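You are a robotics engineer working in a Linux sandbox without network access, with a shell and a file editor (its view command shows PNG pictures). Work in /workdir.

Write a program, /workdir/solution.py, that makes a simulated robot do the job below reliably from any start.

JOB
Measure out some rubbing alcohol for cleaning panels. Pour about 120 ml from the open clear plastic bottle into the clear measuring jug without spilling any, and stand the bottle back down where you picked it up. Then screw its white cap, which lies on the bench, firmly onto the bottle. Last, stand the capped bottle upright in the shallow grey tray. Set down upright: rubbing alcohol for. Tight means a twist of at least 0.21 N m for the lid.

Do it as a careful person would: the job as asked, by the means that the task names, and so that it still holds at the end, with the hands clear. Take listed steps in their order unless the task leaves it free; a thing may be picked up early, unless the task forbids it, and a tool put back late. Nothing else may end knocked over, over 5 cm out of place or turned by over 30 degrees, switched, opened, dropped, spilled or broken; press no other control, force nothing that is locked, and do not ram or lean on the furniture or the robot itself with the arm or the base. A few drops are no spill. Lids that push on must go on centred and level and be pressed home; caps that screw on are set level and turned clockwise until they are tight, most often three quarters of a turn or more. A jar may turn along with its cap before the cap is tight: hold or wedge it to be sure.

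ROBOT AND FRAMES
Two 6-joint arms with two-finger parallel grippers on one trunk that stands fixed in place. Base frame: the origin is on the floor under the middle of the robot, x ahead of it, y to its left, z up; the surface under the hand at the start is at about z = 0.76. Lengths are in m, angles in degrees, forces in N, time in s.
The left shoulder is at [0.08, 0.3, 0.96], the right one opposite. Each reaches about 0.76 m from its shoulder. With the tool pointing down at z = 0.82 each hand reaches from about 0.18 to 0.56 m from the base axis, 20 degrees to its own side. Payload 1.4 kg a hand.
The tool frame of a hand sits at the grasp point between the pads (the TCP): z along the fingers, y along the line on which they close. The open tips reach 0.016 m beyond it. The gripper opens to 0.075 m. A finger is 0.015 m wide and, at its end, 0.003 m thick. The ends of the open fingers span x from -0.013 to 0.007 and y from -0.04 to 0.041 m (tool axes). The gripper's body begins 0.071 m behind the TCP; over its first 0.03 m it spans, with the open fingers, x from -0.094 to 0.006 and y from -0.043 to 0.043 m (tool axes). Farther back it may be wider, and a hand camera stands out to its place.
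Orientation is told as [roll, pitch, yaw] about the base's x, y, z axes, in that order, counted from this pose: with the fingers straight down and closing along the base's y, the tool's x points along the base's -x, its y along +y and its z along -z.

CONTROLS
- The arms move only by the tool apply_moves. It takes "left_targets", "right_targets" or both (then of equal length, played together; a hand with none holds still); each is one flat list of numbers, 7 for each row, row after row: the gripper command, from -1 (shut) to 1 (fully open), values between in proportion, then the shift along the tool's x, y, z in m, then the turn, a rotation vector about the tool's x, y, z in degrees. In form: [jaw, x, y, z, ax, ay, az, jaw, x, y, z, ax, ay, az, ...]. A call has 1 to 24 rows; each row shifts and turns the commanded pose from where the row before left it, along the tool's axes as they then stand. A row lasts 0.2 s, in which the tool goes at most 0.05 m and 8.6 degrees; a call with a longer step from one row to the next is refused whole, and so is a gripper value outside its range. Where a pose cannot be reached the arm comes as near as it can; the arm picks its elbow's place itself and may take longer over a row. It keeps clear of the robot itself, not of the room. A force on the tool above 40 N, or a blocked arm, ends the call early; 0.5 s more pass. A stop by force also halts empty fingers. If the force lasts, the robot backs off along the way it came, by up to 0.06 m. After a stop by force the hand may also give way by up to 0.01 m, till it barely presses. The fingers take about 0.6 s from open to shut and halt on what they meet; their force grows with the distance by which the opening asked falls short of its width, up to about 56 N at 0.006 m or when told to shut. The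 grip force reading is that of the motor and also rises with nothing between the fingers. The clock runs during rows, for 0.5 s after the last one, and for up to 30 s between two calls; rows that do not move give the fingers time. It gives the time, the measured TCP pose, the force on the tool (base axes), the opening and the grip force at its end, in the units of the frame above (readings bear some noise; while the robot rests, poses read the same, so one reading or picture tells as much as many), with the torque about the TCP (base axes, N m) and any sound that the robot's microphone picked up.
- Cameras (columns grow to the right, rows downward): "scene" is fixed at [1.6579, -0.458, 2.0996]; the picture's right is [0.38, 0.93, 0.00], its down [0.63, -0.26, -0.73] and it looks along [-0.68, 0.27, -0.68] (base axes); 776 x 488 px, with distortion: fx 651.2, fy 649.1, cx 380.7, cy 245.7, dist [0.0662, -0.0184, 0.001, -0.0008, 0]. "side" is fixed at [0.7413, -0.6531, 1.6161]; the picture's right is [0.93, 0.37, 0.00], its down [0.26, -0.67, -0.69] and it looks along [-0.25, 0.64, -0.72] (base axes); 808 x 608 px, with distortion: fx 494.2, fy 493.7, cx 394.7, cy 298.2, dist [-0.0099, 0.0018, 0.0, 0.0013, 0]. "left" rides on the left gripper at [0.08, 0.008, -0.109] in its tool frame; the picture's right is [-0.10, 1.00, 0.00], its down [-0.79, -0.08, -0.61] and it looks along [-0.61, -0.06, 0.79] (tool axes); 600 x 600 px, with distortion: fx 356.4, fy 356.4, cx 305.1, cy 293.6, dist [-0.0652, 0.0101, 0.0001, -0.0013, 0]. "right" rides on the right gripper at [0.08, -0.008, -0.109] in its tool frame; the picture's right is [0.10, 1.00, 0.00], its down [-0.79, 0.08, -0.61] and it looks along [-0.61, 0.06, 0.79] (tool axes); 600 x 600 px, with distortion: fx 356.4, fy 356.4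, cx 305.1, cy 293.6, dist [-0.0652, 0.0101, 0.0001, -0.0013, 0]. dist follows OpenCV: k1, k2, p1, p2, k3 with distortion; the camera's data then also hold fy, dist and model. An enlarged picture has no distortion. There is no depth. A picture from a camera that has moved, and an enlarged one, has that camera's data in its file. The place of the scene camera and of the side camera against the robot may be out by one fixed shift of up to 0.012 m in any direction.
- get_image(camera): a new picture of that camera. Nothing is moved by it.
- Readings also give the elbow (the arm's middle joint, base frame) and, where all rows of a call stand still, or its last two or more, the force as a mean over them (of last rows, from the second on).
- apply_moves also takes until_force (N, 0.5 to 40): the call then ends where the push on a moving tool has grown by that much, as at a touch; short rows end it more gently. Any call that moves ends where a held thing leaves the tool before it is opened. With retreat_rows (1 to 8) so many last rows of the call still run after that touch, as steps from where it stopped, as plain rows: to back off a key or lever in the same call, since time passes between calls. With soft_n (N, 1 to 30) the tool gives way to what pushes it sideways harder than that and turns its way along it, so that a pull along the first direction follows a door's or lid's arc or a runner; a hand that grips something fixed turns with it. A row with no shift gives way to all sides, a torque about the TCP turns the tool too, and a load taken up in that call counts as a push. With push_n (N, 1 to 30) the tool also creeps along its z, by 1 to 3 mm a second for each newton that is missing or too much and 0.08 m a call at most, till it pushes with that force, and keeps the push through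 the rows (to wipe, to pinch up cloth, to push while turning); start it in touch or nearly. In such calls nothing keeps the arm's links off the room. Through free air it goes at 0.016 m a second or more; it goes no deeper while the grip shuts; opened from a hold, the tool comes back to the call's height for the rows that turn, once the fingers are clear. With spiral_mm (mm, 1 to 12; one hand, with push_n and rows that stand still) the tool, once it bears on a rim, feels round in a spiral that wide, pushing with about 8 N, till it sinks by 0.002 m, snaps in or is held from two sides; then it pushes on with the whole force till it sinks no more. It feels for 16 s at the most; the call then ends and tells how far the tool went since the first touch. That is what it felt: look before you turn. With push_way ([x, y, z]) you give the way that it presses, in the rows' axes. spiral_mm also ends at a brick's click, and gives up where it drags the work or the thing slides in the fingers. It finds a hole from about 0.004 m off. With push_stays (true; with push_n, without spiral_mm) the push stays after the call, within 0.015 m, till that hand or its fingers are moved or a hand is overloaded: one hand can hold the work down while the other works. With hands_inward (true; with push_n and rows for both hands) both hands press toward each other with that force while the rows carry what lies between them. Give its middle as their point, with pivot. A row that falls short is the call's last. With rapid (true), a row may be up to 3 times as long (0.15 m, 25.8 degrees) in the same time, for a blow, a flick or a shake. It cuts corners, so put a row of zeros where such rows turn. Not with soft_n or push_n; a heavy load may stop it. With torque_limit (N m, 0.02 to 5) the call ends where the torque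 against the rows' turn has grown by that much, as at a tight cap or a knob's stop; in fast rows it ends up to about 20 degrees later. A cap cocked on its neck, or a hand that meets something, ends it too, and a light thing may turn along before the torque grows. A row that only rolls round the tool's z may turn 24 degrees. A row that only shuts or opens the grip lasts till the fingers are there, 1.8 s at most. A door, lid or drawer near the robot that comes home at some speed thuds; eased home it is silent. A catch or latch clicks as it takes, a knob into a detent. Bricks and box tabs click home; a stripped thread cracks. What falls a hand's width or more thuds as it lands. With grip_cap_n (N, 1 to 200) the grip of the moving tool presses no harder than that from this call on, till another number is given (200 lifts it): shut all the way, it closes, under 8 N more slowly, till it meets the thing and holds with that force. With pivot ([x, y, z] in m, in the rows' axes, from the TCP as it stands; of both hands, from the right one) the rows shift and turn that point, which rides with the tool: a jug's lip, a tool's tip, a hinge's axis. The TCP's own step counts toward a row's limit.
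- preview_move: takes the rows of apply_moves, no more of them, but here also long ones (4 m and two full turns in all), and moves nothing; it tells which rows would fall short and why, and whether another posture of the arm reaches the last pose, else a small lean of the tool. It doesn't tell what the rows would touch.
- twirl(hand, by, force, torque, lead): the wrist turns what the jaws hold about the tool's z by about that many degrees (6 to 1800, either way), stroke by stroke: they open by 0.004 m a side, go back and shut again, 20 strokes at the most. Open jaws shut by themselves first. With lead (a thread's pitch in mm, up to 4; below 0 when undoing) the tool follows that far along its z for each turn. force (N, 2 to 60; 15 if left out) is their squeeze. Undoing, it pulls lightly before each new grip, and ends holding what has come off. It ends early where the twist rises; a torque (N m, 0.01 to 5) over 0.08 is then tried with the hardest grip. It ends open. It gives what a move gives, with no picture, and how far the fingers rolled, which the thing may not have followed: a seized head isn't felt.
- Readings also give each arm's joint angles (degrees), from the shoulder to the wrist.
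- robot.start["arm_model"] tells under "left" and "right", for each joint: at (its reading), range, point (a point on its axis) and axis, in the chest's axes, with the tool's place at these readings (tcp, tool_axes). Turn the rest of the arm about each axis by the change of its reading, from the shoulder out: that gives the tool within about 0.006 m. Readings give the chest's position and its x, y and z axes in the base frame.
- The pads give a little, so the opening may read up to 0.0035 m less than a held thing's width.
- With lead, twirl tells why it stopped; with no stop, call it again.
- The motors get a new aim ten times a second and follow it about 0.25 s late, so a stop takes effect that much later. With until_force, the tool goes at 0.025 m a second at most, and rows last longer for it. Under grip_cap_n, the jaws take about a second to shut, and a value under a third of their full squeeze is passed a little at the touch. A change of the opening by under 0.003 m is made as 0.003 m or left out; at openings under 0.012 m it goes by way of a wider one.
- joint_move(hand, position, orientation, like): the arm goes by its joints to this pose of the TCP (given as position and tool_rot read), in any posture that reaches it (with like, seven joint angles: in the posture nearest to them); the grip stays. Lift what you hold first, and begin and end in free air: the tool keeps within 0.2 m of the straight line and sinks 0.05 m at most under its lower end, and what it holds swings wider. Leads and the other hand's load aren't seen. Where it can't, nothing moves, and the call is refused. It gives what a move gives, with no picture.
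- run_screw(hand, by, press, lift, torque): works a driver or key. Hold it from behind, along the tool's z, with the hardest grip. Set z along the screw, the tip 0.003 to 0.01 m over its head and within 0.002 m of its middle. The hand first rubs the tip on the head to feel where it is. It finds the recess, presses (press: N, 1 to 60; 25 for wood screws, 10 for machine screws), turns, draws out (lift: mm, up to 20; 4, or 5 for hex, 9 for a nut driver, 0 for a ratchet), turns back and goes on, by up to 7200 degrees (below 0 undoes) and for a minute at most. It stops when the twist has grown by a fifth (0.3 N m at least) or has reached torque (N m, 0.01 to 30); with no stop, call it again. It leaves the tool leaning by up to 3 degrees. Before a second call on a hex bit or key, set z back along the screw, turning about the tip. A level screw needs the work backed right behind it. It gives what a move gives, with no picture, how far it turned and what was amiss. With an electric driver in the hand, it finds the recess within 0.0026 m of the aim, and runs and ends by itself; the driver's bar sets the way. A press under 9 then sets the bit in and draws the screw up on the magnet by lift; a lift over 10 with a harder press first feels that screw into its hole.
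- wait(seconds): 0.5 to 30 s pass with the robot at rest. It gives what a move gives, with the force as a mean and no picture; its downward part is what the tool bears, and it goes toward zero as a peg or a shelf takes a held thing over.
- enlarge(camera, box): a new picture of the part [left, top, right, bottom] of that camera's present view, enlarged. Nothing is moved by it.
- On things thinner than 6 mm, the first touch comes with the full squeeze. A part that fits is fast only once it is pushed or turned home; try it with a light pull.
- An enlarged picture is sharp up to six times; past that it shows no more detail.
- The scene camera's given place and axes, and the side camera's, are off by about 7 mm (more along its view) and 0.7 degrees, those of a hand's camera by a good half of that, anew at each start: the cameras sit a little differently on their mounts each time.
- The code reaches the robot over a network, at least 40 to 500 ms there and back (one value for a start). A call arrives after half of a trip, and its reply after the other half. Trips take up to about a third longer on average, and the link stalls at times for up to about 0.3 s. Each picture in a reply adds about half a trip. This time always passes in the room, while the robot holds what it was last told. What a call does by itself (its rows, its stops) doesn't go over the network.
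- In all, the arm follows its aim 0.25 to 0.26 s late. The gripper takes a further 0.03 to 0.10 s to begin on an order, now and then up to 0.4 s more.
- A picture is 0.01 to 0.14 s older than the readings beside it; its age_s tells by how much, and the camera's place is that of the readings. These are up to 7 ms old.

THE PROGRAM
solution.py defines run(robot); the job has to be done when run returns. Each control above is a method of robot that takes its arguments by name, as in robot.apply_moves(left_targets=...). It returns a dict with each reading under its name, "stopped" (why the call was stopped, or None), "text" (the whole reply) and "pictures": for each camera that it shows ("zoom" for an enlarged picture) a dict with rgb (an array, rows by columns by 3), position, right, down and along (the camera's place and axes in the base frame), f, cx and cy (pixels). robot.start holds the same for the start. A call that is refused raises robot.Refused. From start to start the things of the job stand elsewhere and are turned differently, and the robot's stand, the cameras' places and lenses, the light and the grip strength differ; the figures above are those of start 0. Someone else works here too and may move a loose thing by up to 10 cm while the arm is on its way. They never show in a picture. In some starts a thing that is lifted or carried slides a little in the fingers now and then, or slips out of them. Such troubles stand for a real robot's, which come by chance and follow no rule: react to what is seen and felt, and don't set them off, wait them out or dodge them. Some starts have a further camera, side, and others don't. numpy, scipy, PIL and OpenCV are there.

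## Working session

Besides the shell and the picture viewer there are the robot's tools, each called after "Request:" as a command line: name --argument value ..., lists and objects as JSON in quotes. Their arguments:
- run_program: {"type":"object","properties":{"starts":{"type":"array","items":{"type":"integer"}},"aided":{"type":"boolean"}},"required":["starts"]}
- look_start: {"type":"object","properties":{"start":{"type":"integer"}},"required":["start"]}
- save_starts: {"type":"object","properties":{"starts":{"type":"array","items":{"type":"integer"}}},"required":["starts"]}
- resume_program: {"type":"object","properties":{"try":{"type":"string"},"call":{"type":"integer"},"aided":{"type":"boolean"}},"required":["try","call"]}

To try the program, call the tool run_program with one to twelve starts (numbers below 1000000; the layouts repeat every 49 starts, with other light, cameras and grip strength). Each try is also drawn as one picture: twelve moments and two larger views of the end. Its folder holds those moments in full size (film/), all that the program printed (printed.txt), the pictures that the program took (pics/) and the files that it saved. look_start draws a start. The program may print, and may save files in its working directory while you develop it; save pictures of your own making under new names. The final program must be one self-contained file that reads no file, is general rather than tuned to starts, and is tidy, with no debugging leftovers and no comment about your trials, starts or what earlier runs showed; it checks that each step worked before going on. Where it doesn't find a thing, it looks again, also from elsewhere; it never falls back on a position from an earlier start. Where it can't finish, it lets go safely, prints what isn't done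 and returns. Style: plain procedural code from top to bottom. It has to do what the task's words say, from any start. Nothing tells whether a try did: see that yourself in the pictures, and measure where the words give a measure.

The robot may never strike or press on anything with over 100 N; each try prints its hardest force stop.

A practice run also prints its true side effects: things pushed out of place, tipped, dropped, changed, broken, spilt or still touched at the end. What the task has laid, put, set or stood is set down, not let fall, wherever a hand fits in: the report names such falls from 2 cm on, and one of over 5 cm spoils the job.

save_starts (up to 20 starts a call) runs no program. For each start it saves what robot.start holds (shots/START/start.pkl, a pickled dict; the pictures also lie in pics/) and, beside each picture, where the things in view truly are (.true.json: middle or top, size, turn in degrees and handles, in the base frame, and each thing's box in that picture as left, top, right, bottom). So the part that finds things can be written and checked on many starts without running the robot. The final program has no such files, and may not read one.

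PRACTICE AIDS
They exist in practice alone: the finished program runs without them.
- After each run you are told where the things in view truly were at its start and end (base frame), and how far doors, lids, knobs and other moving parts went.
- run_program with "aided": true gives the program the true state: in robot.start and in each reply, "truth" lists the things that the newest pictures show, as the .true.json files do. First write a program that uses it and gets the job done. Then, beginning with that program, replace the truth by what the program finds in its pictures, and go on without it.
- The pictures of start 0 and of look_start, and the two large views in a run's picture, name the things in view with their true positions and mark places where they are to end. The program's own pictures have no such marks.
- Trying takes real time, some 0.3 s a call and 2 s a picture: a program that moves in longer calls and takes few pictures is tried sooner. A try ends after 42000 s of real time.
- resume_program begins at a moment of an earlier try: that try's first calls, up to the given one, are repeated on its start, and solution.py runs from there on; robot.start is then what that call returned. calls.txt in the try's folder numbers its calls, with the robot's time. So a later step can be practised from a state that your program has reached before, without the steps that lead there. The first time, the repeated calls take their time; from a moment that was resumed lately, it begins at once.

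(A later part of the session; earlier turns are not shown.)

```bash
cd /workdir; cat parts/d_room.py parts/e_find.py
```

```text
# ---------------------------------------------------------------- room to move
# The robot's parts and what it holds are balls (x, y, z, radius). The things on the bench are sets
# of upright posts (x, y, radius, height). room[name] is the foot and the azimuth of a thing that
# stands in a known place.

POSTS = {"bottle": [(0, 0, 0.031, 0.125), (0, 0, 0.018, 0.164)],
         "cap": [(0, 0, 0.016, 0.016)],
         "jug": [(0, 0, 0.062, 0.147), (-0.058, 0, 0.014, 0.147), (0.083, 0, 0.02, 0.142)],
         "tray": [(a * (TRAY[0] - 0.006), b * (TRAY[1] - 0.006), 0.008, TRAY[2])
                  for k in np.linspace(-1, 1, 21) for a, b in ((k, 1), (k, -1), (1, k), (-1, k))]}


def balls_between(a, b, radius, spacing=0.02):
    n = int(np.ceil(np.linalg.norm(np.subtract(b, a)) / spacing)) + 1
    return np.c_[np.linspace(a, b, n), np.full(n, radius)]


@lru_cache(maxsize=None)
def hand_balls(opening):
    """The hand in its tool axes."""
    balls = [balls_between((-0.044, 0, -0.095), (-0.044, 0, -0.19), 0.029),
             balls_between((0.0, 0, -0.13), (0.07, 0, -0.122), 0.008),
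             balls_between((0.087, -0.006, -0.119), (0.087, 0.006, -0.119), 0.021)]
    for y in (-0.031, 0.0, 0.031):
        balls.append(balls_between((-0.082, y, -0.078), (-0.006, y, -0.078), 0.014))
    for side in (-1, 1):
        for x, z, thick in ((-0.006, 0.014, 0.003), (-0.018, 0.0, 0.006), (-0.036, -0.02, 0.010),
                            (-0.055, -0.04, 0.019), (-0.081, -0.06, 0.028)):
            y = side * (opening + thick) / 2
            balls.append(balls_between((x, y, z), (0.007 - thick / 2, y, z), thick / 2 + 0.001, 0.012))
    return np.vstack(balls)


def load_balls(held):
    """What a hand holds, in its tool axes."""
    if held is None:
        return np.zeros((0, 4))
    if held["name"] == "cap":
        balls = np.array([(0, 0, 0.012, 0.018)])
    else:
        balls = np.vstack([balls_between((0, 0, 0.032), (0, 0, 0.108), 0.032), [(0, 0, 0.15, 0.02)],
                           [(*(0.024 * heading(a) + 0.009 * UP), 0.009) for a in range(0, 360, 45)]])
    return placed(balls, (held["foot"], swing(UP, held["axis"])))


def placed(balls, pose):
    return np.c_[pose[0] + balls[:, :3] @ pose[1].T, balls[:, 3]]


def robot_balls(arm, q=None):
    """An arm with its hand and what it holds, in a posture or as it stands."""
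    q = joints_now(arm) if q is None else q
    p, R, points, axes = chain(arm, q + joint_errors(arm, q))
    hand = np.vstack([hand_balls(round(gap(arm), 3)), load_balls(arm["held"])])
    balls = np.vstack([balls_between(points[1], points[2], 0.042, 0.04), balls_between(points[2], points[3], 0.04, 0.03),
                       balls_between(points[3], points[4] + 0.028 * axes[4], 0.04, 0.03), placed(hand, (p, R))])
    return placed(balls, (arm["shift"], arm["foot"]))


def posts_of(name, place):
    """A thing's posts as x, y, radius and the height of their tops."""
    posts = np.array(POSTS[name])
    middles = place["foot"] + posts[:, :2] @ turn(UP, place["azimuth"]).T[:2]
    return np.c_[middles[:, :2], posts[:, 2], middles[:, 2] + posts[:, 3]]


def room_round(balls, room, others, without=None):
    """The least distance from these balls to the things on the bench, to other balls and to the bench.

    The bench's height is well known, so the hand may come closer to it than to the rest.
    """
    distances = [balls[:, 2] - BENCH + 0.015, (cdist(balls[:, :3], others[:, :3]) - others[:, 3]).min(1)]
    for name, place in room.items():
        if name != without:
            posts = posts_of(name, place)
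            beside = np.maximum(cdist(balls[:, :2], posts[:, :2]) - posts[:, 2], 0)
            distances.append(np.hypot(beside, np.maximum(balls[:, 2:3] - posts[:, 3], 0)).min(1))
    return (np.min(distances, 0) - balls[:, 3]).min()


def clearance(arm, room, postures, without=None):
    balls = np.vstack([robot_balls(arm, q) for q in postures])
    trunk = [balls_between((0.09, -0.4, 0.81), (0.09, 0.4, 0.81), 0.06, 0.04), balls_between((0, 0, 0.8), (0, 0, 1.3), 0.1, 0.05)]
    return room_round(balls, room, np.vstack([robot_balls(arm["other"]), *trunk]), without)


def first_good(options, enough, least):
    """Of (clearance, option) pairs, the first option that is clear enough, else the clearest; or None."""
    best = (least, None)
    for pair in options:
        if pair[0] >= enough:
            return pair[1]
        best = max(best, pair, key=lambda each: each[0])
    return best[1]


def rest_posture(arm):
    return joints_for(arm, (np.array([0.32, 0.36 * arm["side"], 1.08]), aim(-20 * arm["side"], 60)))


def raised(arm, q, height):
    """A posture above this one, in which the arm and its load are at least so high over the bench."""
    p, R = true_pose(arm, q)
    balls = robot_balls(arm, q)
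    rise = max(0, BENCH + height - (balls[:, 2] - balls[:, 3]).min())
    outward = heading(bearing(p - arm["points"][0]))
    for back in (0, 0.04, 0.08, 0.12, 0.16, -0.04):
        above = joints_for(arm, (p + rise * UP - back * outward, R), q)
        if above is not None:
            return above
    return q


def go(arm, room, goal):
    """Take the arm to a posture by the lowest way that is free."""
    start = joints_now(arm)
    ends = clearance(arm, room, [start, goal])
    detours = [[]]
    for height in (0.07, 0.12, 0.2):
        above_start, above_goal = raised(arm, start, height), raised(arm, goal, height)
        detours += [[above_start], [above_goal], [above_start, above_goal]]
    if arm["held"] is None:
        detours.append([above_start, rest_posture(arm), above_goal])

    def leg(a, b):
        if arm["held"] is None:
            return joint_line(arm, a, b)
        return postures_along(arm, blend(true_pose(arm, a), true_pose(arm, b), 0.016), a) or joint_line(arm, a, b, 0.016)

    def ways():
        for detour in detours:
            stops = [start, *detour, goal]
            way = [q for a, b in zip(stops, stops[1:]) for q in leg(a, b)]
            yield clearance(arm, room, way), way

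    way = first_good(ways(), min(0.03, ends - 0.2 * abs(ends)), min(0.008, ends - 0.003))
    if way is None:
        raise Setback(f"the {arm['hand']} arm has no free way")
    play(arm, way)


def go_to(arm, room, pose):
    goal = joints_for(arm, pose)
    if goal is None:
        raise Setback(f"the {arm['hand']} hand cannot reach where it has to go")
    go(arm, room, goal)
    settle(arm, pose, 0.003)


def rest(arm, room):
    go(arm, room, rest_posture(arm))


def back_out(arm, room, name):
    """Take the open hand straight away from a thing."""
    p, R = pose_now(arm)
    back = -heading(bearing(R[:, 2]))
    ways = [postures_along(arm, blend((p, R), (p + a * back + b * UP, R), 0.012), joints_now(arm))
            for a, b in ((0.075, 0.035), (0.06, 0.07), (0.03, 0.1), (0, 0.11), (0.04, 0.04))]
    way = first_good(((clearance(arm, room, way[1:], name), way) for way in ways if way), 0.016, -1)
    if way:
        play(arm, way)


# ---------------------------------------------------------------- finding things
# A round thing is known by its outline, a table of probes. Each probe compares the picture just
# inside and just outside of an edge. Its columns: height, radius, angle from the side that faces the
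# camera (nan on a silhouette), side of the silhouette, slope of the wall, kind of edge, weight.

# The inside is brighter, is darker, is seen through plastic, is the mat seen through plastic, or just differs.
BRIGHT, DARK, VEIL, HAZE, ANY = range(5)


def arc(z, radius, first, last, n, kind, weight=1.0):
    return [(z, radius, np.radians(a), 0, 0, kind, weight) for a in np.linspace(first, last, n)]


def flanks(z0, r0, z1, r1, n, kind, weight=1.0):
    return [(z, r, np.nan, side, (r1 - r0) / (z1 - z0), kind, weight)
            for side in (-1, 1) for z, r in np.linspace((z0, r0), (z1, r1), n)]


OUTLINES = {name: np.array(probes) for name, probes in {
    "cap": arc(0.0005, 0.016, -75, 75, 9, BRIGHT) + arc(0.0155, 0.0156, 105, 255, 9, BRIGHT)
    + flanks(0.003, 0.016, 0.013, 0.016, 3, BRIGHT),
    "bottle": flanks(0.038, 0.031, 0.092, 0.031, 8, BRIGHT) + arc(0.034, 0.031, -70, 70, 10, BRIGHT)
    + arc(0.096, 0.031, 110, 250, 10, BRIGHT, 0.7) + arc(0.142, 0.0162, 0, 340, 18, BRIGHT, 0.5)
    + arc(0.142, 0.0128, 0, 340, 18, DARK, 0.3) + flanks(0.006, 0.031, 0.028, 0.031, 3, VEIL, 0.5),
    "jug": flanks(0.006, 0.0502, 0.12, 0.0585, 14, VEIL, 0.7) + arc(0.145, 0.06, 100, 260, 16, VEIL, 0.7)
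    + arc(0.0, 0.0495, -75, 75, 14, HAZE) + arc(0.004, 0.048, 80, 280, 18, HAZE),
    "near bottle": flanks(0.007, 0.0302, 0.03, 0.0302, 5, ANY) + flanks(0.037, 0.031, 0.093, 0.031, 11, ANY)
    + flanks(0.112, 0.0302, 0.122, 0.0231, 3, ANY, 0.7) + arc(0.0022, 0.028, -60, 60, 10, ANY, 0.7)
    + arc(0.0332, 0.031, -65, 65, 14, ANY) + arc(0.0967, 0.031, -65, 65, 14, ANY),
    "near cap": arc(0.0, 0.0161, -80, 80, 24, BRIGHT) + arc(0.0162, 0.015, 110, 250, 16, BRIGHT)
    + flanks(0.002, 0.01635, 0.008, 0.01635, 6, BRIGHT),
    "neck": arc(0.1401, 0.0158, -70, 70, 20, ANY) + arc(0.141, 0.016, 75, 105, 7, ANY) + arc(0.141, 0.016, 255, 285, 7, ANY)
    + arc(0.1416, 0.0158, 110, 250, 18, ANY, 0.7) + arc(0.1417, 0.0126, -60, 60, 12, ANY, 0.5)
    + flanks(0.147, 0.013, 0.156, 0.013, 5, ANY, 0.7),
    "near jug": arc(0.0, 0.0497, -70, 70, 24, BRIGHT) + arc(JUG_FLOOR, 0.0483, -70, 70, 24, BRIGHT),
}.items()}
SURE = {"bottle": 0.2, "cap": 0.38, "jug": 0.17, "tray": 0.26,     # the least scores that count as seen
        "near bottle": 0.25, "near cap": 0.36, "neck": 0.25, "near jug": 0.12}
RANDOM = np.random.default_rng(0)


def shade_at(view, pixels, blur):
    """Log colours at these pixels, blurred by so many pixels."""
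    level = max(0, int(round(2 * np.log2(blur / 0.6))))
    shades = view.setdefault("shades", {})
    if level not in shades:
        shades[level] = cv2.GaussianBlur(np.log(view["rgb"].astype(np.float32) + 12), (0, 0), 0.6 * 2 ** (level / 2))
    return cv2.remap(shades[level], pixels.astype(np.float32), None, cv2.INTER_LINEAR, borderMode=cv2.BORDER_REPLICATE)


def seen_at(view, pixels):
    return cv2.remap(view["free"], pixels.astype(np.float32), None, cv2.INTER_NEAREST) > 0


def edge_votes(view, points, tangents, kinds, reach):
    """How well each edge shows (-1 to 1), and whether it is in sight. The inside lies left of the tangent."""
    inward = reach * unit(np.cross(view["C"] - points, tangents))
    inner, outer = project(view, points + inward), project(view, points - inward)
    seen = seen_at(view, inner) & seen_at(view, outer)
    if not seen.any():
        return np.zeros(seen.shape), seen
    blur = 0.22 * np.median(np.linalg.norm(inner[seen] - outer[seen], axis=1))
    inside, outside = shade_at(view, inner, blur), shade_at(view, outer, blur)
    step = (inside - outside).mean(-1)
    dim = np.tanh((4.95 - outside.mean(-1)) / 0.15)
    bluer = np.tanh((inside - outside) @ [-20, 0, 20]) * np.exp(-step * step * 2)
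    veil, haze = step * dim / 0.2, step / 0.3
    middle, beside = (inner + outer) / 2, (inner - outer)[..., ::-1] * [0.5, -0.5]
    across = np.linalg.norm(inside - outside, axis=-1)
    along = 1.5 * np.linalg.norm(shade_at(view, middle + beside, blur) - shade_at(view, middle - beside, blur), axis=-1)
    votes = np.choose(kinds, [step / (np.abs(step) + 0.35), -step / (np.abs(step) + 0.35),
                              1.2 * veil / (1 + veil * veil) + 0.3 * bluer,
                              (1.2 * haze / (1 + haze * haze) + 0.3 * bluer) * (dim + 1) / 2,
                              (across - along) / (across + along + 0.05)])
    return votes * seen, seen


def outline_edges(view, outline, bases, axes):
    """For each base point and axis, the points and tangents of an outline's probes."""
    z, r, angle, side, slope = outline.T[:5]
    to_camera = view["C"] - bases
    height = (to_camera * axes).sum(1, keepdims=True)
    away = np.linalg.norm(to_camera - height * axes, axis=1, keepdims=True)
    u = ((to_camera - height * axes) / away)[:, None]
    w = np.cross(axes[:, None], u)
    angle = np.where(side == 0, angle, side * np.arccos(np.clip((r + slope * (height - z)) / away, -1, 1)))[..., None]
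    out = np.cos(angle) * u + np.sin(angle) * w
    points = bases[:, None] + z[:, None] * axes[:, None] + r[:, None] * out
    tangents = np.where(side[:, None] == 0, np.cos(angle) * w - np.sin(angle) * u,
                        side[:, None] * (axes[:, None] + slope[:, None] * out))
    return points, tangents


def outline_score(views, outline, bases, axes, reach):
    """For each base point and axis, how well the outline shows in the views; and in how many views' worth."""
    axes, weights = np.broadcast_to(axes, bases.shape), outline[:, 6] / outline[:, 6].sum()
    votes, seen = np.sum([np.array(edge_votes(view, *outline_edges(view, outline, bases, axes), outline[:, 5].astype(int), reach))
                          @ weights for view in views], 0)
    return votes / (seen + 0.15 * len(views)), seen


def close_in(score, spans, reaches, samples=300):
    """The numbers, each within about its span of zero, that score best as the probes' reach narrows."""
    tried = RANDOM.normal(size=(3 * samples, len(spans))) * spans * 0.6
    for reach in reaches:
        scores = score(tried, reach)
        top = tried[np.argsort(-scores)[:samples // 8]]
        a, b, c = top[RANDOM.integers(len(top), size=(3, samples))]
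        tried = np.vstack([top, a + RANDOM.uniform(0.1, 0.8, (samples, 1)) * (b - c)])
    return top[0], scores.max()


def find_standing(views, name, near=None, within=0.0):
    """The foot of a round thing that stands on the bench, anywhere or near a place, and how well it shows."""
    outline = OUTLINES[name]
    if near is None:
        spots = np.mgrid[0.26:0.80:0.009, -0.66:0.62:0.009].reshape(2, -1).T
    else:
        spots = np.mgrid[-within:within + 0.001:0.006, -within:within + 0.001:0.006].reshape(2, -1).T + near[:2]
    spots = np.c_[spots, np.full(len(spots), BENCH)]
    scores = outline_score(views, outline[::2] if near is None else outline, spots, UP, 0.007)[0]
    found = []
    while len(found) < 3 and scores.max() > -1:
        spot = spots[scores.argmax()]
        scores[np.linalg.norm(spots - spot, axis=1) < 0.025] = -1
        shift, score = close_in(lambda x, reach: outline_score(views, outline, spot + x @ np.eye(2, 3), UP, reach)[0],
                                [0.009, 0.009], [0.004, 0.003, 0.002, 0.002], 100)
        found.append((spot + shift @ np.eye(2, 3), score))
    return max(found, key=lambda each: each[1])


def find_handle(views, jug):
    """The azimuth of the jug's handle, told by the red numbers of the scale, which lie 84 degrees before it."""
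    azimuths = np.arange(0, 360, 3)
    heights = np.array([0.0345, 0.05, 0.065, 0.079, 0.0935, 0.1065, 0.1195])
    outward = np.array([heading(azimuth - 84) for azimuth in azimuths])
    points = jug + outward[:, None] * (0.0495 + 0.0735 * heights)[:, None] + heights[:, None] * UP
    scores = np.zeros(len(azimuths))
    for view in views:
        pixels = project(view, points)
        redness, seen = shade_at(view, pixels, 0.9) @ [1, -1, 0], seen_at(view, pixels)
        ripple = np.tanh(np.diff(redness) * [-1, 1, -1, 1, -1, 1] / 0.05)
        scores += (ripple * seen[:, 1:] * seen[:, :-1]).sum(1)
    return azimuths[sum(np.roll(scores, k) for k in (-2, -1, 0, 1, 2)).argmax()]


def tray_score(views, places, reach):
    """For each place (x, y, azimuth), how well the tray's outline shows in the views."""
    steps = np.linspace(-0.75, 0.75, 6)
    spots = np.array([(k, step) for k in (1, -1) for step in steps] + [(step, k) for k in (1, -1) for step in steps])
    turns = np.exp(1j * np.radians(places[:, 2:]))
    rim, out = places[:, :2] @ [[1], [1j]] + turns * (spots * TRAY[:2] @ [1, 1j]), turns * (np.fix(spots) @ [1, 1j])
    rim, out = (np.stack([z.real, z.imag, 0 * z.real], -1) for z in (rim, out))
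    votes, seen = 0, 0
    for view in views:
        facing = ((view["C"] - rim) * out).sum(-1, keepdims=True) > 0
        points = rim + BENCH * UP + np.where(facing, -0.005 * out, TRAY[2] * UP)
        view_votes, view_seen = edge_votes(view, points, np.cross(UP, out), BRIGHT, reach)
        votes, seen = votes + view_votes.mean(1), seen + view_seen.mean(1)
    return votes / (seen + 0.15 * len(views))


def find_tray(views, near=None, within=0.0):
    """The tray's place (x, y, azimuth), anywhere or near a place, and how well it shows."""
    if near is None:
        places = np.mgrid[0.3:0.74:0.025, -0.66:0.62:0.025, 0:180:10].reshape(3, -1).T
    else:
        places = np.mgrid[-within:within + 0.001:0.015, -within:within + 0.001:0.015, -30:31:6].reshape(3, -1).T + near
    place = places[tray_score(views, places, 0.02).argmax()]
    found = []
    for first in (place, place + [0, 0, 90]):
        shift, score = close_in(lambda x, reach: tray_score(views, first + x, reach), [0.04, 0.04, 8],
                                [0.02, 0.012, 0.008, 0.005, 0.004])
        found.append((first + shift, score))
    return max(found, key=lambda each: each[1])


def find(views, name, near=None):
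    """Where a thing stands, anywhere or as far from a place as it may have been moved; None if it isn't seen."""
    if name == "tray":
        place, score = find_tray(views, near and np.r_[near["foot"][:2], near["azimuth"]], 0.12)
        foot, azimuth = np.r_[place[:2], BENCH], place[2]
    else:
        foot, score = find_standing(views, name, near and near["foot"], 0.12)
        azimuth = find_handle(views, foot) if name == "jug" else 0.0
    return {"foot": foot, "azimuth": azimuth} if score > SURE[name] else None


def nearest_edges(view, points, tangents, reach):
    """The picture's strongest edges within reach of these probes: their places, normals and weights."""
    normals, steps = unit(np.cross(view["C"] - points, tangents)), np.linspace(-reach, reach, 41)
    pixels = project(view, points + steps[:, None, None] * normals)
    slopes = np.linalg.norm(np.gradient(np.exp(shade_at(view, pixels, 0.85)), axis=0), axis=-1)
    slopes /= np.linalg.norm(pixels[1] - pixels[0], axis=-1) + 1e-9
    best = (slopes * np.exp(-0.5 * (steps / reach) ** 2)[:, None]).argmax(0)
    weights = slopes.max(0) / (slopes.max(0) + 10) * (best % 40 > 0) * seen_at(view, pixels).all(0)
    return points + steps[best, None] * normals, normals, weights


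def fit_outline(view, name, foot, axis, spans, reaches):
    """The foot and axis of a round thing that is seen from near by, and how well it shows.

    The spans tell how far the guess may be out: sideways, in depth, along the axis, and in the lean of the axis
    (radians) sideways and in depth. Each rough fit is drawn onto the nearest edges, and the best one is kept.
    """
    outline, spans = OUTLINES[name], np.array(spans) + 1e-9
    sideways = unit(np.cross(axis, view["C"] - foot))
    frame = np.array([sideways, np.cross(axis, sideways), axis])

    def moved(x):
        shifts = np.atleast_2d(x) * spans
        axes = unit(axis + shifts[:, 3:] @ frame[:2])
        return foot + shifts[:, :3] @ frame - outline[:, 0].mean() * (axes - axis), axes

    def score(x, reach):
        return outline_score([view], outline, *moved(x), reach)[0] - 0.01 * np.square(x).sum(-1)

    def probes(x):
        return [each[0] for each in outline_edges(view, outline, *moved(x))]

    def snapped(x):
        for reach in reaches[-1] * np.array([3, 2, 1.2, 0.8]):
            edges, normals, weights = nearest_edges(view, *probes(x), reach)
            weights *= 4 * outline[:, 6] / reach
            x = least_squares(lambda x: np.r_[((probes(x)[0] - edges) * normals).sum(1) * weights, 0.5 * x],
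                              x, loss="cauchy", max_nfev=6).x
        return x

    fits = [snapped(x) for x in [np.zeros(5), *(close_in(score, np.ones(5), reaches[skip:], 400)[0] for skip in range(3))]]
    feet, axes = moved(fits[score(np.array(fits), 0.6 * reaches[-1]).argmax()])
    any_edges = np.where(np.arange(7) == 5, ANY, outline)
    return feet[0], axes[0], outline_score([view], any_edges, feet, axes, 0.6 * reaches[-1])[0][0]


def fit_mount(arm, views):
    """Find where the camera sits on the hand from the outline of the open fingers in its views."""
    corners = np.array([(-0.0493, 0.0405, -0.0285), (-0.0086, 0.0381, 0.0155), (0.005, 0.0381, 0.0155),
                        (0.005, 0.0404, 0.0155), (0.0067, 0.0467, -0.0195), (0.0067, 0.0616, -0.0535)])
    probes = np.array([(a + (b - a) * (k + 0.5) / n, b - a)
                       for a, b, n in zip(corners, corners[1:], (8, 2, 2, 6, 6)) for k in range(n)])
    points, tangents = np.vstack([probes, probes * [1, -1, 1]]).transpose(1, 0, 2)
    on_hand = [{**view, "C": arm["mount_read"][0], "A": arm["mount_read"][1], "free": np.ones_like(view["free"])}
               for view in views]

    def score(shifts, reach):
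        return np.mean([edge_votes(view, points - shifts[:, None], tangents, ANY, reach)[0] for view in on_hand], (0, 2))

    arm["mount_shift"] = close_in(score, [0.008] * 3, [0.004, 0.003, 0.002, 0.0012, 0.0008, 0.0006, 0.0006])[0]
    calibrate(arm)
```

```bash
cd /workdir; cat parts/f_survey.py parts/g_grasp.py
```

```text
# ---------------------------------------------------------------- looking round

# Poses of the left hand (TCP, azimuth, pitch, roll) from which the bench is surveyed; the right hand mirrors them.
SURVEYS = [[((0.36, 0.30, 1.05), 0, 70, 0), ((0.42, 0.42, 1.04), 15, 65, 60),
            ((0.46, 0.10, 1.04), -30, 55, -60), ((0.38, 0.14, 1.04), -35, 62, 0)],
           [((0.50, 0.36, 1.02), 5, 55, 0), ((0.50, 0.20, 1.02), -25, 58, 0), ((0.40, 0.02, 1.04), -55, 52, 0)]]
# How each thing is looked at: height of the point aimed at, elevations, least distance, angle off the camera's axis.
SIGHTS = {"bottle": (0.08, (40, 30, 50, 22), 0.30, 20), "cap": (0.008, (48, 38, 30), 0.24, 20),
          "jug": (0.02, (22, 26), 0.42, 27), "tray": (0.0, (42, 32, 25), 0.46, 18)}


def holder_of(arms, name):
    return next((arm for arm in arms if arm["held"] and arm["held"]["name"] == name), None)


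def survey(arms, room, names):
    """Look for those of these things whose places aren't known, with the cameras of the empty hands."""
    views = []
    for poses in SURVEYS:
        missing = [name for name in names if name not in room and not holder_of(arms, name)]
        if not missing:
            return
        for arm in (arm for arm in arms if arm["held"] is None):
            side, first = arm["side"], not arm["levelled"]
            own = []
            for p, azimuth, pitch, roll in poses:
                goal = joints_for(arm, (np.array(p) * [1, side, 1], aim(azimuth * side, pitch, roll * side)))
                if goal is not None and clearance(arm, room, [goal]) > 0.03:
                    go(arm, room, goal)
                    own.append(look_at_bench(arm))
            if first:
                fit_mount(arm, own)
            views += [place_view(arm, view) for view in own]
            rest(arm, room)
        for name in missing:
            place = find(views, name) if views else None
            if place:
                room[name] = place


def sight(arm, room, q, name, point):
    """By how much the line from the hand's camera to a point of a thing passes all else."""
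    line = balls_between(camera_at(arm, true_pose(arm, q))[0], point, 0.0, 0.008)
    return room_round(line, room, robot_balls(arm["other"]), name)


def viewing_posture(arm, room, name):
    """A posture from which the hand's camera has a free sight of a thing."""
    height, elevations, least, off_axis = SIGHTS[name]
    target = room[name]["foot"] + height * UP
    radial = bearing(target - arm["points"][0])

    def options():
        for distance in least + np.arange(0, 0.25, 0.04):
            for elevation in elevations:
                for azimuth in radial + arm["side"] * np.array([0, -12, 12, -25, 25, -40, 40]):
                    R = aim(azimuth, elevation + 37.7 - off_axis)
                    C = target - distance * aim(azimuth, elevation)[:, 2]
                    q = joints_for(arm, (C - R @ arm["mount"][0], R), spare=5)
                    if q is not None:
                        yield min(clearance(arm, room, [q]) - 0.02, sight(arm, room, q, name, target + 0.015 * UP)), q

    posture = first_good(options(), 0.03, 0.0)
    if posture is None:
        raise Setback(f"the {arm['hand']} hand finds no place from which to see the {name}")
    return posture


def still_there(arm, room, name):
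    """Whether a thing in sight stands where it stood. Its place is brought up to date."""
    before = room.pop(name)
    place = find([look_at_bench(arm)], name, before)
    if place is None:
        raise Setback(f"the {name} is not where it was")
    stayed = np.linalg.norm(place["foot"] - before["foot"]) < 0.02
    room[name] = {**place, "azimuth": before["azimuth"]} if stayed and name == "jug" else place
    return stayed


def look_up(arm, room, name):
    """Go and look at a thing, and follow it if it has been moved."""
    for _ in range(3):
        go(arm, room, viewing_posture(arm, room, name))
        if still_there(arm, room, name):
            return
    del room[name]
    raise Setback(f"the {name} is not where it was")


# ---------------------------------------------------------------- picking up and setting down
# A grip, and likewise arm["held"], is the foot and the axis of a round thing in the tool's axes.

def grip_of(pitch, height, depth):
    """The grip with the TCP so high over a thing's foot and so far beyond its axis."""
    R = aim(0, pitch)
    return {"foot": R.T @ [-depth, 0, -height], "axis": R.T @ UP}


GRIPS = {"bottle": [grip_of(22, 0.072, 0.006), grip_of(17, 0.08, 0.006), grip_of(27, 0.076, 0.002)],
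         "cap": [grip_of(50, 0.0215, -0.005), grip_of(44, 0.022, -0.005)]}
# How each thing is picked up: its width, the jaws' opening, and where the hand halts to look, behind
# and above the grasp.
PICKS = {"bottle": (0.062, JAW, 0.075, 0.015), "cap": (0.032, 0.055, 0.02, 0.035)}
SQUEEZE = 25                        # N
CARRY = 0.04                        # how far a thing is lifted off the bench
FAN = np.array([0, 10, -10, 20, -20, 30, -30, 40, -40, 50, -50, 60, -60, 75, -75])  # azimuths off the radial one
FINE = [0.004, 0.002, 0.0012, 0.001, 0.0008, 0.0006, 0.0005]    # reaches for enlarged views


def holding_pose(grip, azimuth, foot, axis=UP):
    """The pose of a hand that points to an azimuth and has a thing in this grip, at this foot and along this axis."""
    R = aim(azimuth, 0)
    R = swing(UP, axis) @ swing(R @ grip["axis"], UP) @ R
    return foot - R @ grip["foot"], R


def held_place(arm):
    p, R = pose_now(arm)
    return p + R @ arm["held"]["foot"], R @ arm["held"]["axis"]


def note_held(arm, foot, axis):
    p, R = pose_now(arm)
    arm["held"].update(foot=R.T @ (foot - p), axis=R.T @ axis)


def see_near(arm, name, foot, axis, spans):
    """The foot and axis of the bottle or the cap right before the hand's camera, or None."""
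    for widen in (1.0, 1.5):
        if name == "cap":
            view, reaches = look_closely(arm, foot + 0.008 * axis, 0.04), FINE
        else:
            view, reaches = look(arm), [0.006, 0.004, 0.003, 0.002, 0.0015, 0.001, 0.001]
        *seen, score = fit_outline(view, "near " + name, foot, axis, widen * np.array(spans), reaches)
        if score > SURE["near " + name]:
            return seen
    return None


def see_standing(arm, name, foot, span):
    """The exact foot of a thing that should stand before the hand's camera."""
    seen = see_near(arm, name, foot, UP, [span, span, 0.003, 0, 0])
    if seen is None or np.linalg.norm(seen[0] - foot) > 0.02:
        raise Setback(f"the {name} does not stand where the hand expects it")
    return seen[0]


def check_held(arm):
    """See how the thing now lies in the fingers."""
    seen = see_near(arm, arm["held"]["name"], *held_place(arm), [0.002, 0.008, 0.016, 0.02, 0.16])
    if seen:
        note_held(arm, *seen)


def front_pose(name, grip, azimuth, foot):
    behind, above = PICKS[name][2:]
    return holding_pose(grip, azimuth, foot - behind * heading(azimuth) + above * UP)


def grasp_postures(arm, name, grip, azimuth, foot):
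    front, grasp = front_pose(name, grip, azimuth, foot), holding_pose(grip, azimuth, foot)
    return postures_along(arm, [front, *blend(front, grasp, 0.03), holding_pose(grip, azimuth, foot + CARRY * UP)], spare=4)


def grasps(arm, room, name):
    """The grips and azimuths with which the hand can reach a thing, each with its clearance."""
    foot = room[name]["foot"]
    for grip in GRIPS[name]:
        for azimuth in bearing(foot - arm["points"][0]) + FAN:
            way = grasp_postures(arm, name, grip, azimuth, foot)
            if way and all(sight(arm, room, q, name, foot + SIGHTS[name][0] / 2 * UP) > 0 for q in way[:-1]):
                yield clearance(arm, room, way, name), (grip, azimuth)


def plan_grasp(arm, room, name):
    return first_good(grasps(arm, room, name), 0.016, 0.003)


def take_hold(arm, room, name, grip, azimuth):
    """Close the hand on a thing where it stands."""
    (width, opening), foot = PICKS[name][:2], room[name]["foot"]
    set_jaw(arm, opening)
    go_to(arm, room, front_pose(name, grip, azimuth, foot))
    foot = see_standing(arm, name, foot, 0.7 * width)
    settle(arm, front_pose(name, grip, azimuth, foot), 0.002)
    move(arm, holding_pose(grip, azimuth, foot), 0.01)
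    settle(arm, holding_pose(grip, azimuth, foot))
    foot = see_standing(arm, name, foot, 0.008)
    settle(arm, holding_pose(grip, azimuth, foot))
    if np.linalg.norm(pose_now(arm)[0] - holding_pose(grip, azimuth, foot)[0]) > 0.007:
        raise Setback(f"the {arm['hand']} hand does not get round the {name}")
    free_lead = lead_now(arm)
    set_jaw(arm, 0, grip_cap_n=SQUEEZE)
    if not width - 0.007 < gap(arm) < width + 0.003:
        raise Setback(f"the fingers did not close on the {name}")
    stood = np.r_[foot[:2], room.pop(name)["foot"][2]]
    arm["held"] = {"name": name, "width": width, "free_lead": free_lead, "stood": stood, "lifted": False}
    note_held(arm, foot, UP)


def pick_up(arm, room, name):
    """Take a thing off the bench."""
    look_up(arm, room, name)
    plan = plan_grasp(arm, room, name)
    if plan is None:
        raise Setback(f"the {arm['hand']} hand cannot get at the {name}")
    take_hold(arm, room, name, *plan)
    held = arm["held"]
    held["lifted"] = True
    for height in (0.025, CARRY):
        move(arm, holding_pose(held, plan[1], held["stood"] + height * UP), 0.008)
    check_held(arm)


def spots_round(middle):
    return [middle] + [middle + r * heading(a) for r in (0.02, 0.04, 0.06) for a in range(0, 360, 30)]


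def plan_put(arm, room, name, grip, spots):
    """One of these spots at which the hand can set a thing down and back out, and the azimuth for it; or None."""
    def options():
        for foot, off in sorted(product(spots, FAN), key=lambda pair: np.linalg.norm(pair[0] - spots[0]) + abs(pair[1]) / 1200):
            azimuth = bearing(foot - arm["points"][0]) + off
            shifts = (0.06 * (UP - heading(azimuth)), CARRY * UP, 0)
            way = postures_along(arm, [holding_pose(grip, azimuth, foot + shift) for shift in shifts], spare=4)
            if way:
                loaded = {**arm, "held": {**grip, "name": name}}
                yield min(clearance({**arm, "held": None}, room, way, name), clearance(loaded, room, way[1:2], name)), (foot, azimuth)

    return first_good(options(), 0.018, 0.003)


def bring_over(arm, room, spots):
    """Take what the hand holds over one of these spots. Returns the spot and the hand's azimuth."""
    plan = plan_put(arm, room, arm["held"]["name"], arm["held"], spots)
    if plan is None:
        raise Setback(f"the {arm['hand']} hand has no room to set the {arm['held']['name']} down")
    go_to(arm, room, holding_pose(arm["held"], plan[1], plan[0] + CARRY * UP))
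    return plan


def let_go(arm, room):
    """Open the hand round a thing that stands, back out, and see that it still stands."""
    name, foot = arm["held"]["name"], np.r_[held_place(arm)[0][:2], arm["held"]["stood"][2]]
    arm["held"], room[name] = None, {"foot": foot, "azimuth": 0.0}
    set_jaw(arm, PICKS[name][1])
    back_out(arm, room, name)
    room[name]["foot"][:2] = see_standing(arm, name, foot, 0.01)[:2]
    rest(arm, room)


def unload(arm, pose):
    """Command a pose with the lead of the empty hand, so that the hand will stay still when it opens."""
    q = joints_for(arm, pose, joints_now(arm), 0.5)
    if q is None:
        raise Setback(f"the {arm['hand']} hand cannot reach where it has to go")
    command(arm, joint_line(arm, arm["sent"], q + arm["held"]["free_lead"], 0.005, 1.0))


def set_down(arm, room, foot, azimuth):
    """Lower what the hand holds onto the spot under it, until the hand stays behind its command, and let go."""
    held = arm["held"]
    check_held(arm)
    near = holding_pose(held, azimuth, foot + 0.008 * UP)
    move(arm, near, 0.008)
    settle(arm, near, 0.002)
    move(arm, holding_pose(held, azimuth, foot), 0.004)
    for depth in np.arange(0.002, 0.025, 0.004):
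        unload(arm, holding_pose(held, azimuth, foot - depth * UP))
        stands, axis = held_place(arm)
        if stands[2] > foot[2] - depth + 0.003:
            break
    if stands[2] > foot[2] + 0.015 or angle_between(axis, UP) > 8:
        raise Setback(f"the {held['name']} does not stand yet")
    unload(arm, holding_pose(held, azimuth, stands - 0.002 * UP))
    held["stood"] = foot
    let_go(arm, room)


def pick_bottle_for(arms, room, spots):
    """Pick the bottle up with a hand that can also set it down at one of these spots. Returns that arm."""
    for arm in arms[::-1]:
        plan = arm["held"] is None and plan_grasp(arm, room, "bottle")
        if plan and plan_put(arm, room, "bottle", plan[0], spots):
            pick_up(arm, room, "bottle")
            return arm
    raise Setback("neither hand can take the bottle to where it has to go")


def carry_bottle(arms, room, spot):
    arm = holder_of(arms, "bottle") or pick_bottle_for(arms, room, [spot])
    set_down(arm, room, *bring_over(arm, room, [spot]))
```

```bash
cd /workdir; cat parts/h_pour.py parts/i_cap.py parts/j_run.py
```

```text
# ---------------------------------------------------------------- pouring

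# For each tilt of the bottle: the height of its lip over the jug's rim, and how far the lip lies beyond the
# jug's middle. Whatever runs down the outside of the bottle drips into the jug.
TILTS = [0, 30, 45, 60, 70, 80, 90, 115]
LIP_HEIGHTS = [0.187, 0.177, 0.157, 0.127, 0.1, 0.074, 0.053, 0.048]
LIP_SHIFTS = [0.0, 0.025, 0.04, 0.025, 0.006, 0.0, -0.002, -0.004]
FIRST_TILT, MOST_TILT = 84, 110


def pouring_pose(grip, jug, way, tilt):
    """The hand's pose with the bottle tilted over the jug. A way is the azimuths of the tilt and of the hand."""
    toward = heading(way[0])
    lip = jug + (JUG_RIM + np.interp(tilt, TILTS, LIP_HEIGHTS)) * UP + np.interp(tilt, TILTS, LIP_SHIFTS) * toward
    axis = turn(np.cross(UP, toward), tilt) @ UP
    return holding_pose(grip, way[1], lip - LIP * axis, axis)


def plan_pour(arm, room, grip):
    """A way in which this hand can tilt the bottle over the jug, or None."""
    jug = room["jug"]["foot"]
    radial = bearing(jug - arm["points"][0])

    def options():
        for across in (75, 60, 90, 105, 45):
            for sense in (-arm["side"], arm["side"]):
                way = (radial + sense * across, radial + sense * (across - 42))
                poses = [pouring_pose(grip, jug, way, tilt) for tilt in range(0, MOST_TILT + 1, 10)]
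                postures = postures_along(arm, poses, spare=5)
                if postures:
                    yield clearance(arm, room, postures, "bottle"), way

    return first_good(options(), 0.008, 0.002)


def tilt_bottle(arm, jug, way, tilt, rate):
    """Tilt the bottle from where it is, at so many degrees a second."""
    now = angle_between(held_place(arm)[1], UP)
    tilts = np.linspace(now, tilt, int(abs(tilt - now) / (0.2 * rate)) + 2)[1:]
    follow(arm, [pouring_pose(arm["held"], jug, way, each) for each in tilts])


def jug_view(watcher, jug):
    return look_closely(watcher, jug + 0.025 * UP, 0.075)


def see_jug(watcher, jug):
    """The exact foot of the jug."""
    foot, _, score = fit_outline(jug_view(watcher, jug), "near jug", jug, UP, [0.006, 0.008, 0, 0, 0],
                                 [0.002, 0.002, 0.0015, 0.001, 0.001])
    if score < SURE["near jug"] or np.linalg.norm(foot - jug) > 0.012:
        raise Setback("the jug does not stand under the bottle")
    return foot


def look_at_jug(watcher, jug):
    """How much is in the jug. Through its near wall the liquid shows as a band that is brighter and warmer in colour.

    The wall is unrolled and cut into upright strips, so that waves even out. A thin layer reads as 0.
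    """
    view, step = jug_view(watcher, jug), 0.00025
    depths, angles = np.mgrid[-0.0045:0.034:step, -50:50:108j]
    radii, angles = 0.048 + 0.0735 * depths, np.radians(angles + bearing(view["C"] - jug))
    wall = jug + np.stack([radii * np.cos(angles), radii * np.sin(angles), JUG_FLOOR + depths], -1)
    strips = np.median((shade_at(view, project(view, wall), 1.0) @ [1.4, 0.6, -1.3]).reshape(len(wall), 9, -1), axis=2)

    def fall(row, span):
        return strips[row - span:row].mean(0) - strips[row:row + span].mean(0)

    def band(row):
        return fall(row, 8) + np.minimum(fall(row, 8), np.median(strips[20:row], 0) - strips[row:row + 16].mean(0))

    floors = np.argmin([fall(row, 4) for row in range(4, 25)], 0) + 4
    bands = np.array([band(row) for row in range(26, len(strips) - 16)])
    depth = np.median(bands.argmax(0) + 26 - floors) * step
    return 1e6 * np.pi * depth * (0.048 + 0.037 * depth) ** 2 if np.median(bands.max(0)) > 0.15 else 0.0


def let_flow(arm, jug, way, tilt, volume):
    """Tilt the bottle on, ever more slowly, until the dose is about to be in the jug. Returns the last tilt."""
    clock, rate = arm["reply"]["t"], 0.0
    tilt_bottle(arm, jug, way, tilt, 16)
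    while tilt < MOST_TILT:
        passed, clock = min(arm["reply"]["t"] - clock, 2.5), arm["reply"]["t"]
        gain = np.clip(look_at_jug(arm["other"], jug) - volume, 0, 30 * passed)
        volume, rate = volume + gain, (rate + gain / passed) / 2
        if volume + 1.3 * rate * passed > DOSE:
            break
        tilt = min(tilt + passed * (DOSE + 15 - volume) / 70, MOST_TILT)
        tilt_bottle(arm, jug, way, tilt, 13)
    return tilt


def bring_to_jug(arm, room):
    """Take the bottle over the jug, and the other hand to where it sees the jug's wall. Returns the way to tilt."""
    watcher = arm["other"]
    for _ in range(3):
        way = plan_pour(arm, room, arm["held"])
        if way is None:
            break
        go_to(arm, room, pouring_pose(arm["held"], room["jug"]["foot"], way, 0))
        go(watcher, room, viewing_posture(watcher, room, "jug"))
        if still_there(watcher, room, "jug"):
            return way
        rest(watcher, room)
    raise Setback("the hand cannot tilt the bottle over the jug")


def pour(arms, room, job):
    """Pour the dose into the jug, while the other hand's camera watches the level."""
    able = (arm for arm in arms if plan_grasp(arm, room, "bottle") and plan_pour(arm, room, GRIPS["bottle"][0]))
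    arm = next(able, None)
    if arm is None:
        raise Setback("neither hand can both take the bottle and tilt it over the jug")
    pick_up(arm, room, "bottle")
    job.setdefault("home", arm["held"]["stood"])
    way = bring_to_jug(arm, room)
    watcher, jug = arm["other"], room["jug"]["foot"]
    check_held(arm)
    try:
        tilt_bottle(arm, jug, way, 60, 20)
        check_held(arm)
        jug = see_jug(watcher, jug)
        settle(arm, pouring_pose(arm["held"], jug, way, 60), 0.003)
        tilt, volume = FIRST_TILT, look_at_jug(watcher, jug)
        for _ in range(6):
            if volume < DOSE - 7:
                tilt = let_flow(arm, jug, way, tilt, volume) - 2
                tilt_bottle(arm, jug, way, 55, 35)
                wait(arm, 2.5)
                volume = look_at_jug(watcher, jug)
    finally:
        if arm["held"]:
            tilt_bottle(arm, jug, way, 0, 25)
            wait(arm, 1.5)
    if volume < DOSE - 12:
        raise Setback(f"only about {volume:.0f} ml have come out of the bottle")
    print(f"About {volume:.0f} ml are in the jug.")


def stand_back(arms, room, job):
    """Stand the bottle where it was picked up."""
    for arm in arms:
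        if arm["held"] is None:
            rest(arm, room)
    carry_bottle(arms, room, job["home"])


# ---------------------------------------------------------------- capping
# One hand holds the bottle where it stands between the arms; the other faces it and turns the cap in strokes.

STEADYING_GRIP = grip_of(15, 0.088, -0.003)     # keeps the holder's fingers out of the capper's way
STROKE = 45                                     # degrees
TWIST = 0.3                                     # N m


def stroke_start(capper, holder_azimuth):
    return holder_azimuth - 154 * capper["side"] + STROKE / 2


def plan_station(capper, room):
    """A spot for the bottle, and the holder's azimuth, at which both hands can do their parts; or None.

    Spot and holder keep to the strip of the bench in which the things stand, for that is known to be free.
    """
    holder, stands = capper["other"], room["bottle"]["foot"]
    near = sorted(place["foot"][0] for place in room.values())[1] - 0.05
    far = max(place["foot"][0] for name, place in room.items() if name != "tray")
    spots = [np.array([x, y, BENCH]) for x in np.arange(near, far, 0.02) for y in np.arange(-0.16, 0.17, 0.02)]
    fixed = {name: room[name] for name in ("jug", "tray")}

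    def options():
        for spot in [stands, *sorted(spots, key=lambda spot: np.linalg.norm(spot - stands))]:
            body = balls_between(spot + 0.045 * UP, spot + 0.13 * UP, 0.031)
            if spot is not stands and room_round(body, room, robot_balls(holder), "bottle") < 0.025:
                continue
            there = {**room, "bottle": {"foot": spot, "azimuth": 0.0}}
            for azimuth in capper["side"] * np.array([90, 100, 80, 110, 70]):
                if (spot - 0.2 * heading(azimuth))[0] > far + 0.01:
                    continue
                holding = grasp_postures(holder, "bottle", STEADYING_GRIP, azimuth, spot)
                turning = holding and postures_along(capper, [
                    holding_pose(GRIPS["cap"][0], stroke_start(capper, azimuth) - turned, spot + height * UP)
                    for turned, height in ((0, LIP + 0.04), (0, CAP_HOME), (STROKE + 3, CAP_HOME))], spare=4)
                if turning and turning[-1][2] > 42 < turning[1][2]:
                    clear = min(clearance(holder, fixed, holding), clearance(capper, fixed, turning))
                    if clear > 0.008 and "cap" in room:
                        clear = min(clear, max((each[0] for each in grasps(capper, there, "cap")), default=0))
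                    yield clear, (spot, azimuth)

    return first_good(options(), 0.011, 0.008)


def see_cap(capper, foot, axis):
    """Find the cap, and under it the neck, with the capper's camera.

    Returns the cap's foot and axis, its offset from the bottle's axis and its height over the bottle's foot.
    """
    bottle, upright = held_place(capper["other"])
    view = look_closely(capper, (foot + bottle + LIP * upright) / 2, 0.042)
    foot, axis, cap_score = fit_outline(view, "near cap", foot, axis, [0.006, 0.006, 0.006, 0.04, 0.12], FINE)
    rims = np.array([0.017 * heading(a) + z * UP for a in range(0, 360, 15) for z in (-0.0003, 0.016)])
    cv2.fillConvexPoly(view["free"], cv2.convexHull(project(view, foot + rims @ swing(UP, axis).T).astype(np.int32)), 0)
    bottle, _, neck_score = fit_outline(view, "neck", bottle, upright, [0.008, 0.008, 0.005, 0, 0], FINE)
    if cap_score < SURE["near cap"] or neck_score < SURE["neck"]:
        raise Setback("the cap or the bottle's neck is not where the hand expects it")
    note_held(capper["other"], bottle, upright)
    height = (foot - bottle) @ upright
    return foot, axis, foot - bottle - height * upright, height


def over_neck(capper, grip, azimuth, height):
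    foot, axis = held_place(capper["other"])
    return holding_pose(grip, azimuth, foot + height * axis, axis)


def swivel(capper, degrees, step, sink=0.0, **options):
    """Turn the hand about the bottle's axis, counterclockwise from above. Returns whether it met a stop."""
    (p, R), (foot, axis) = pose_now(capper), held_place(capper["other"])
    parts = np.linspace(0, 1, int(np.ceil(abs(degrees) / step)) + 2)[1:]
    return follow(capper, [(foot + turn(axis, degrees * k) @ (p - foot) - sink * k * axis, turn(axis, degrees * k) @ R)
                           for k in parts], **options)


def hand_azimuth(arm):
    return bearing(np.cross(pose_now(arm)[1][:, 1], UP))


def is_seated(capper, foot, axis):
    """Whether the cap, looked for at this place, has sunk onto the neck and is level."""
    upright = held_place(capper["other"])[1]
    foot, axis, offset, height = see_cap(capper, foot, axis)
    seated = height < CAP_HOME + 0.006 and np.linalg.norm(offset) < 0.006 and angle_between(axis, upright) < 6
    if seated:
        note_held(capper["other"], foot - CAP_HOME * upright, upright)
    return seated


def seat_cap(capper, azimuth, nudge):
    """Set the cap level on the neck, aiming so far beyond its middle. If it does not sink on, lift it off again."""
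    held, seated = capper["held"], False
    beyond = nudge * heading(azimuth)

    def aimed(height):
        p, R = over_neck(capper, held, azimuth, height)
        return p + beyond, R

    for height in (0.016, 0.005, 0.005, 0.005):
        settle(capper, aimed(LIP + height), 0.0008)
        foot, axis, offset, _ = see_cap(capper, *held_place(capper))
        note_held(capper, foot, axis)
        if height < 0.01 and np.linalg.norm(offset - beyond) < 0.0013:
            break
    try:
        for height in (LIP + 0.002, LIP - 0.001, LIP - 0.005, CAP_HOME):
            move(capper, aimed(height), 0.002)
        seated = is_seated(capper, *held_place(capper))
        if not seated:
            p, R = pose_now(capper)
            follow(capper, [(p + 0.0002 * min(k, 6 * (28 - k)) * heading(40 * k), R) for k in range(1, 29)])
            seated = is_seated(capper, *held_place(capper))
    finally:
        if not seated and capper["held"]:
            p, R = pose_now(capper)
            move(capper, (p + 0.03 * UP, R), 0.004)
    return seated


def tighten(capper, azimuth):
    """Turn the cap clockwise, stroke by stroke, until it has stopped the hand twice running."""
    stops = 0
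    for _ in range(20):
        command(capper, joint_line(capper, capper["sent"], capper["sent"] - 0.6 * lead_now(capper), 0.004, 1.0))
        set_jaw(capper, 0.05)
        swivel(capper, azimuth - hand_azimuth(capper), 7)
        foot, upright = held_place(capper["other"])
        if not is_seated(capper, foot + CAP_HOME * upright, upright):
            raise Setback("the cap does not sit level on the neck")
        if stops == 2:
            return
        settle(capper, over_neck(capper, GRIPS["cap"][0], azimuth, CAP_HOME), 0.0015)
        set_jaw(capper, 0, grip_cap_n=32)
        if abs(gap(capper) - 0.031) > 0.003:
            raise Setback("the fingers did not close on the cap")
        stops = stops + 1 if swivel(capper, -STROKE, 3, 0.001, torque_limit=TWIST) else 0
    raise Setback("the cap does not get tight")


def plan_capping(arms, room):
    """Which hand is to turn the cap, whether it has to pick it up before the bottle is moved, and the station."""
    for capper in arms:
        plan = plan_station(capper, room)
        if plan:
            return capper, False, *plan
        if "cap" in room and plan_grasp(capper, room, "cap"):
            plan = plan_station(capper, {name: place for name, place in room.items() if name != "cap"})
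            if plan:
                return capper, True, *plan
    raise Setback("the hands have no room to screw the cap on")


def screw_cap(arms, room, job):
    """Screw the cap onto the bottle."""
    if "tight" in job:
        return
    capper, cap_first, spot, holder_azimuth = plan_capping(arms, room)
    holder, azimuth = capper["other"], stroke_start(capper, holder_azimuth)
    if cap_first:
        pick_up(capper, room, "cap")
        rest(capper, room)
    if np.linalg.norm(spot - room["bottle"]["foot"]) > 0.001:
        carry_bottle(arms, room, spot)
    if "cap" in room:
        pick_up(capper, room, "cap")
    grip = capper["held"] or GRIPS["cap"][0]
    go_to(capper, room, holding_pose(grip, azimuth, room["bottle"]["foot"] + (LIP + 0.035) * UP))
    take_hold(holder, room, "bottle", STEADYING_GRIP, holder_azimuth)
    if capper["held"] is None:
        move(capper, over_neck(capper, grip, azimuth, LIP))
    else:
        check_held(capper)
        if not any(seat_cap(capper, azimuth, nudge) for nudge in (0.0, 0.003, -0.003, 0.0)):
            raise Setback("the cap does not go onto the neck")
        capper["held"] = None
        job["loose"].remove("cap")
        swivel(capper, -STROKE, 3, 0.002, torque_limit=TWIST)
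    tighten(capper, azimuth)
    job["tight"] = True
    back_out(capper, room, None)
    rest(capper, room)
    let_go(holder, room)


# ---------------------------------------------------------------- the tray, and the job as a whole

def tray_spots(room):
    return spots_round(room["tray"]["foot"] + TRAY_FLOOR * UP)


def stand_in_tray(arms, room, job):
    """Stand the capped bottle in the tray."""
    arm = pick_bottle_for(arms, room, tray_spots(room))
    watcher = arm["other"]
    for _ in range(3):
        plan = bring_over(arm, room, tray_spots(room))
        go(watcher, room, viewing_posture(watcher, room, "tray"))
        stayed = still_there(watcher, room, "tray")
        rest(watcher, room)
        if stayed:
            return set_down(arm, room, *plan)
    raise Setback("the tray does not stay where it is")


def rise(arms):
    """Lift both hands clear of whatever stands on the bench."""
    for arm in arms:
        p = pose_now(arm)[0]
        above = (np.r_[p[:2], BENCH + 0.275], aim(bearing(p - arm["points"][0]), 62))
        play(arm, joint_line(arm, joints_now(arm), joints_for(arm, above)))


def regroup(arms, room, job):
    """Take the empty hands out of the way, and put down whatever is held where it stood."""
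    for arm in sorted(arms, key=lambda arm: bool(arm["held"])):
        if arm["held"] is None:
            set_jaw(arm, JAW)
            if pose_now(arm)[0][2] < BENCH + 0.22:
                back_out(arm, room, None)
            rest(arm, room)
        elif not arm["held"]["lifted"]:
            let_go(arm, room)
    for arm in arms:
        if arm["held"]:
            survey(arms, room, job["loose"])
            set_down(arm, room, *bring_over(arm, room, spots_round(arm["held"]["stood"])))


def carry_out(step, words, arms, room, job):
    """Do a step. After a setback, clear the hands, look round and begin it again. Returns whether it is done."""
    for attempt in range(8):
        try:
            if attempt:
                regroup(arms, room, job)
            survey(arms, room, job["loose"])
            for name in job["loose"]:
                if name not in room and not holder_of(arms, name):
                    raise Setback(f"the {name} is nowhere to be seen")
            step(arms, room, job)
            return True
        except (Setback, arms[0]["robot"].Refused) as setback:
            print(f"While {words}: {setback}.")
    return False


def run(robot):
    arms = [make_arm(robot, "left"), make_arm(robot, "right")]
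    arms[0]["other"], arms[1]["other"] = arms[1], arms[0]
    room, job = {}, {"loose": list(POSTS)}
    steps = [(pour, "pouring 120 ml into the jug"), (stand_back, "standing the bottle back"),
             (screw_cap, "screwing the cap on"), (stand_in_tray, "standing the bottle in the tray")]
    rise(arms)
    while steps and carry_out(*steps[0], arms, room, job):
        del steps[0]
    if not steps:
        print("The job is done.")
        return
    try:
        regroup(arms, room, job)
    except (Setback, robot.Refused) as setback:
        print(f"While clearing the hands: {setback}.")
    print("Not done:", "; ".join(words for _, words in steps) + ".")
```

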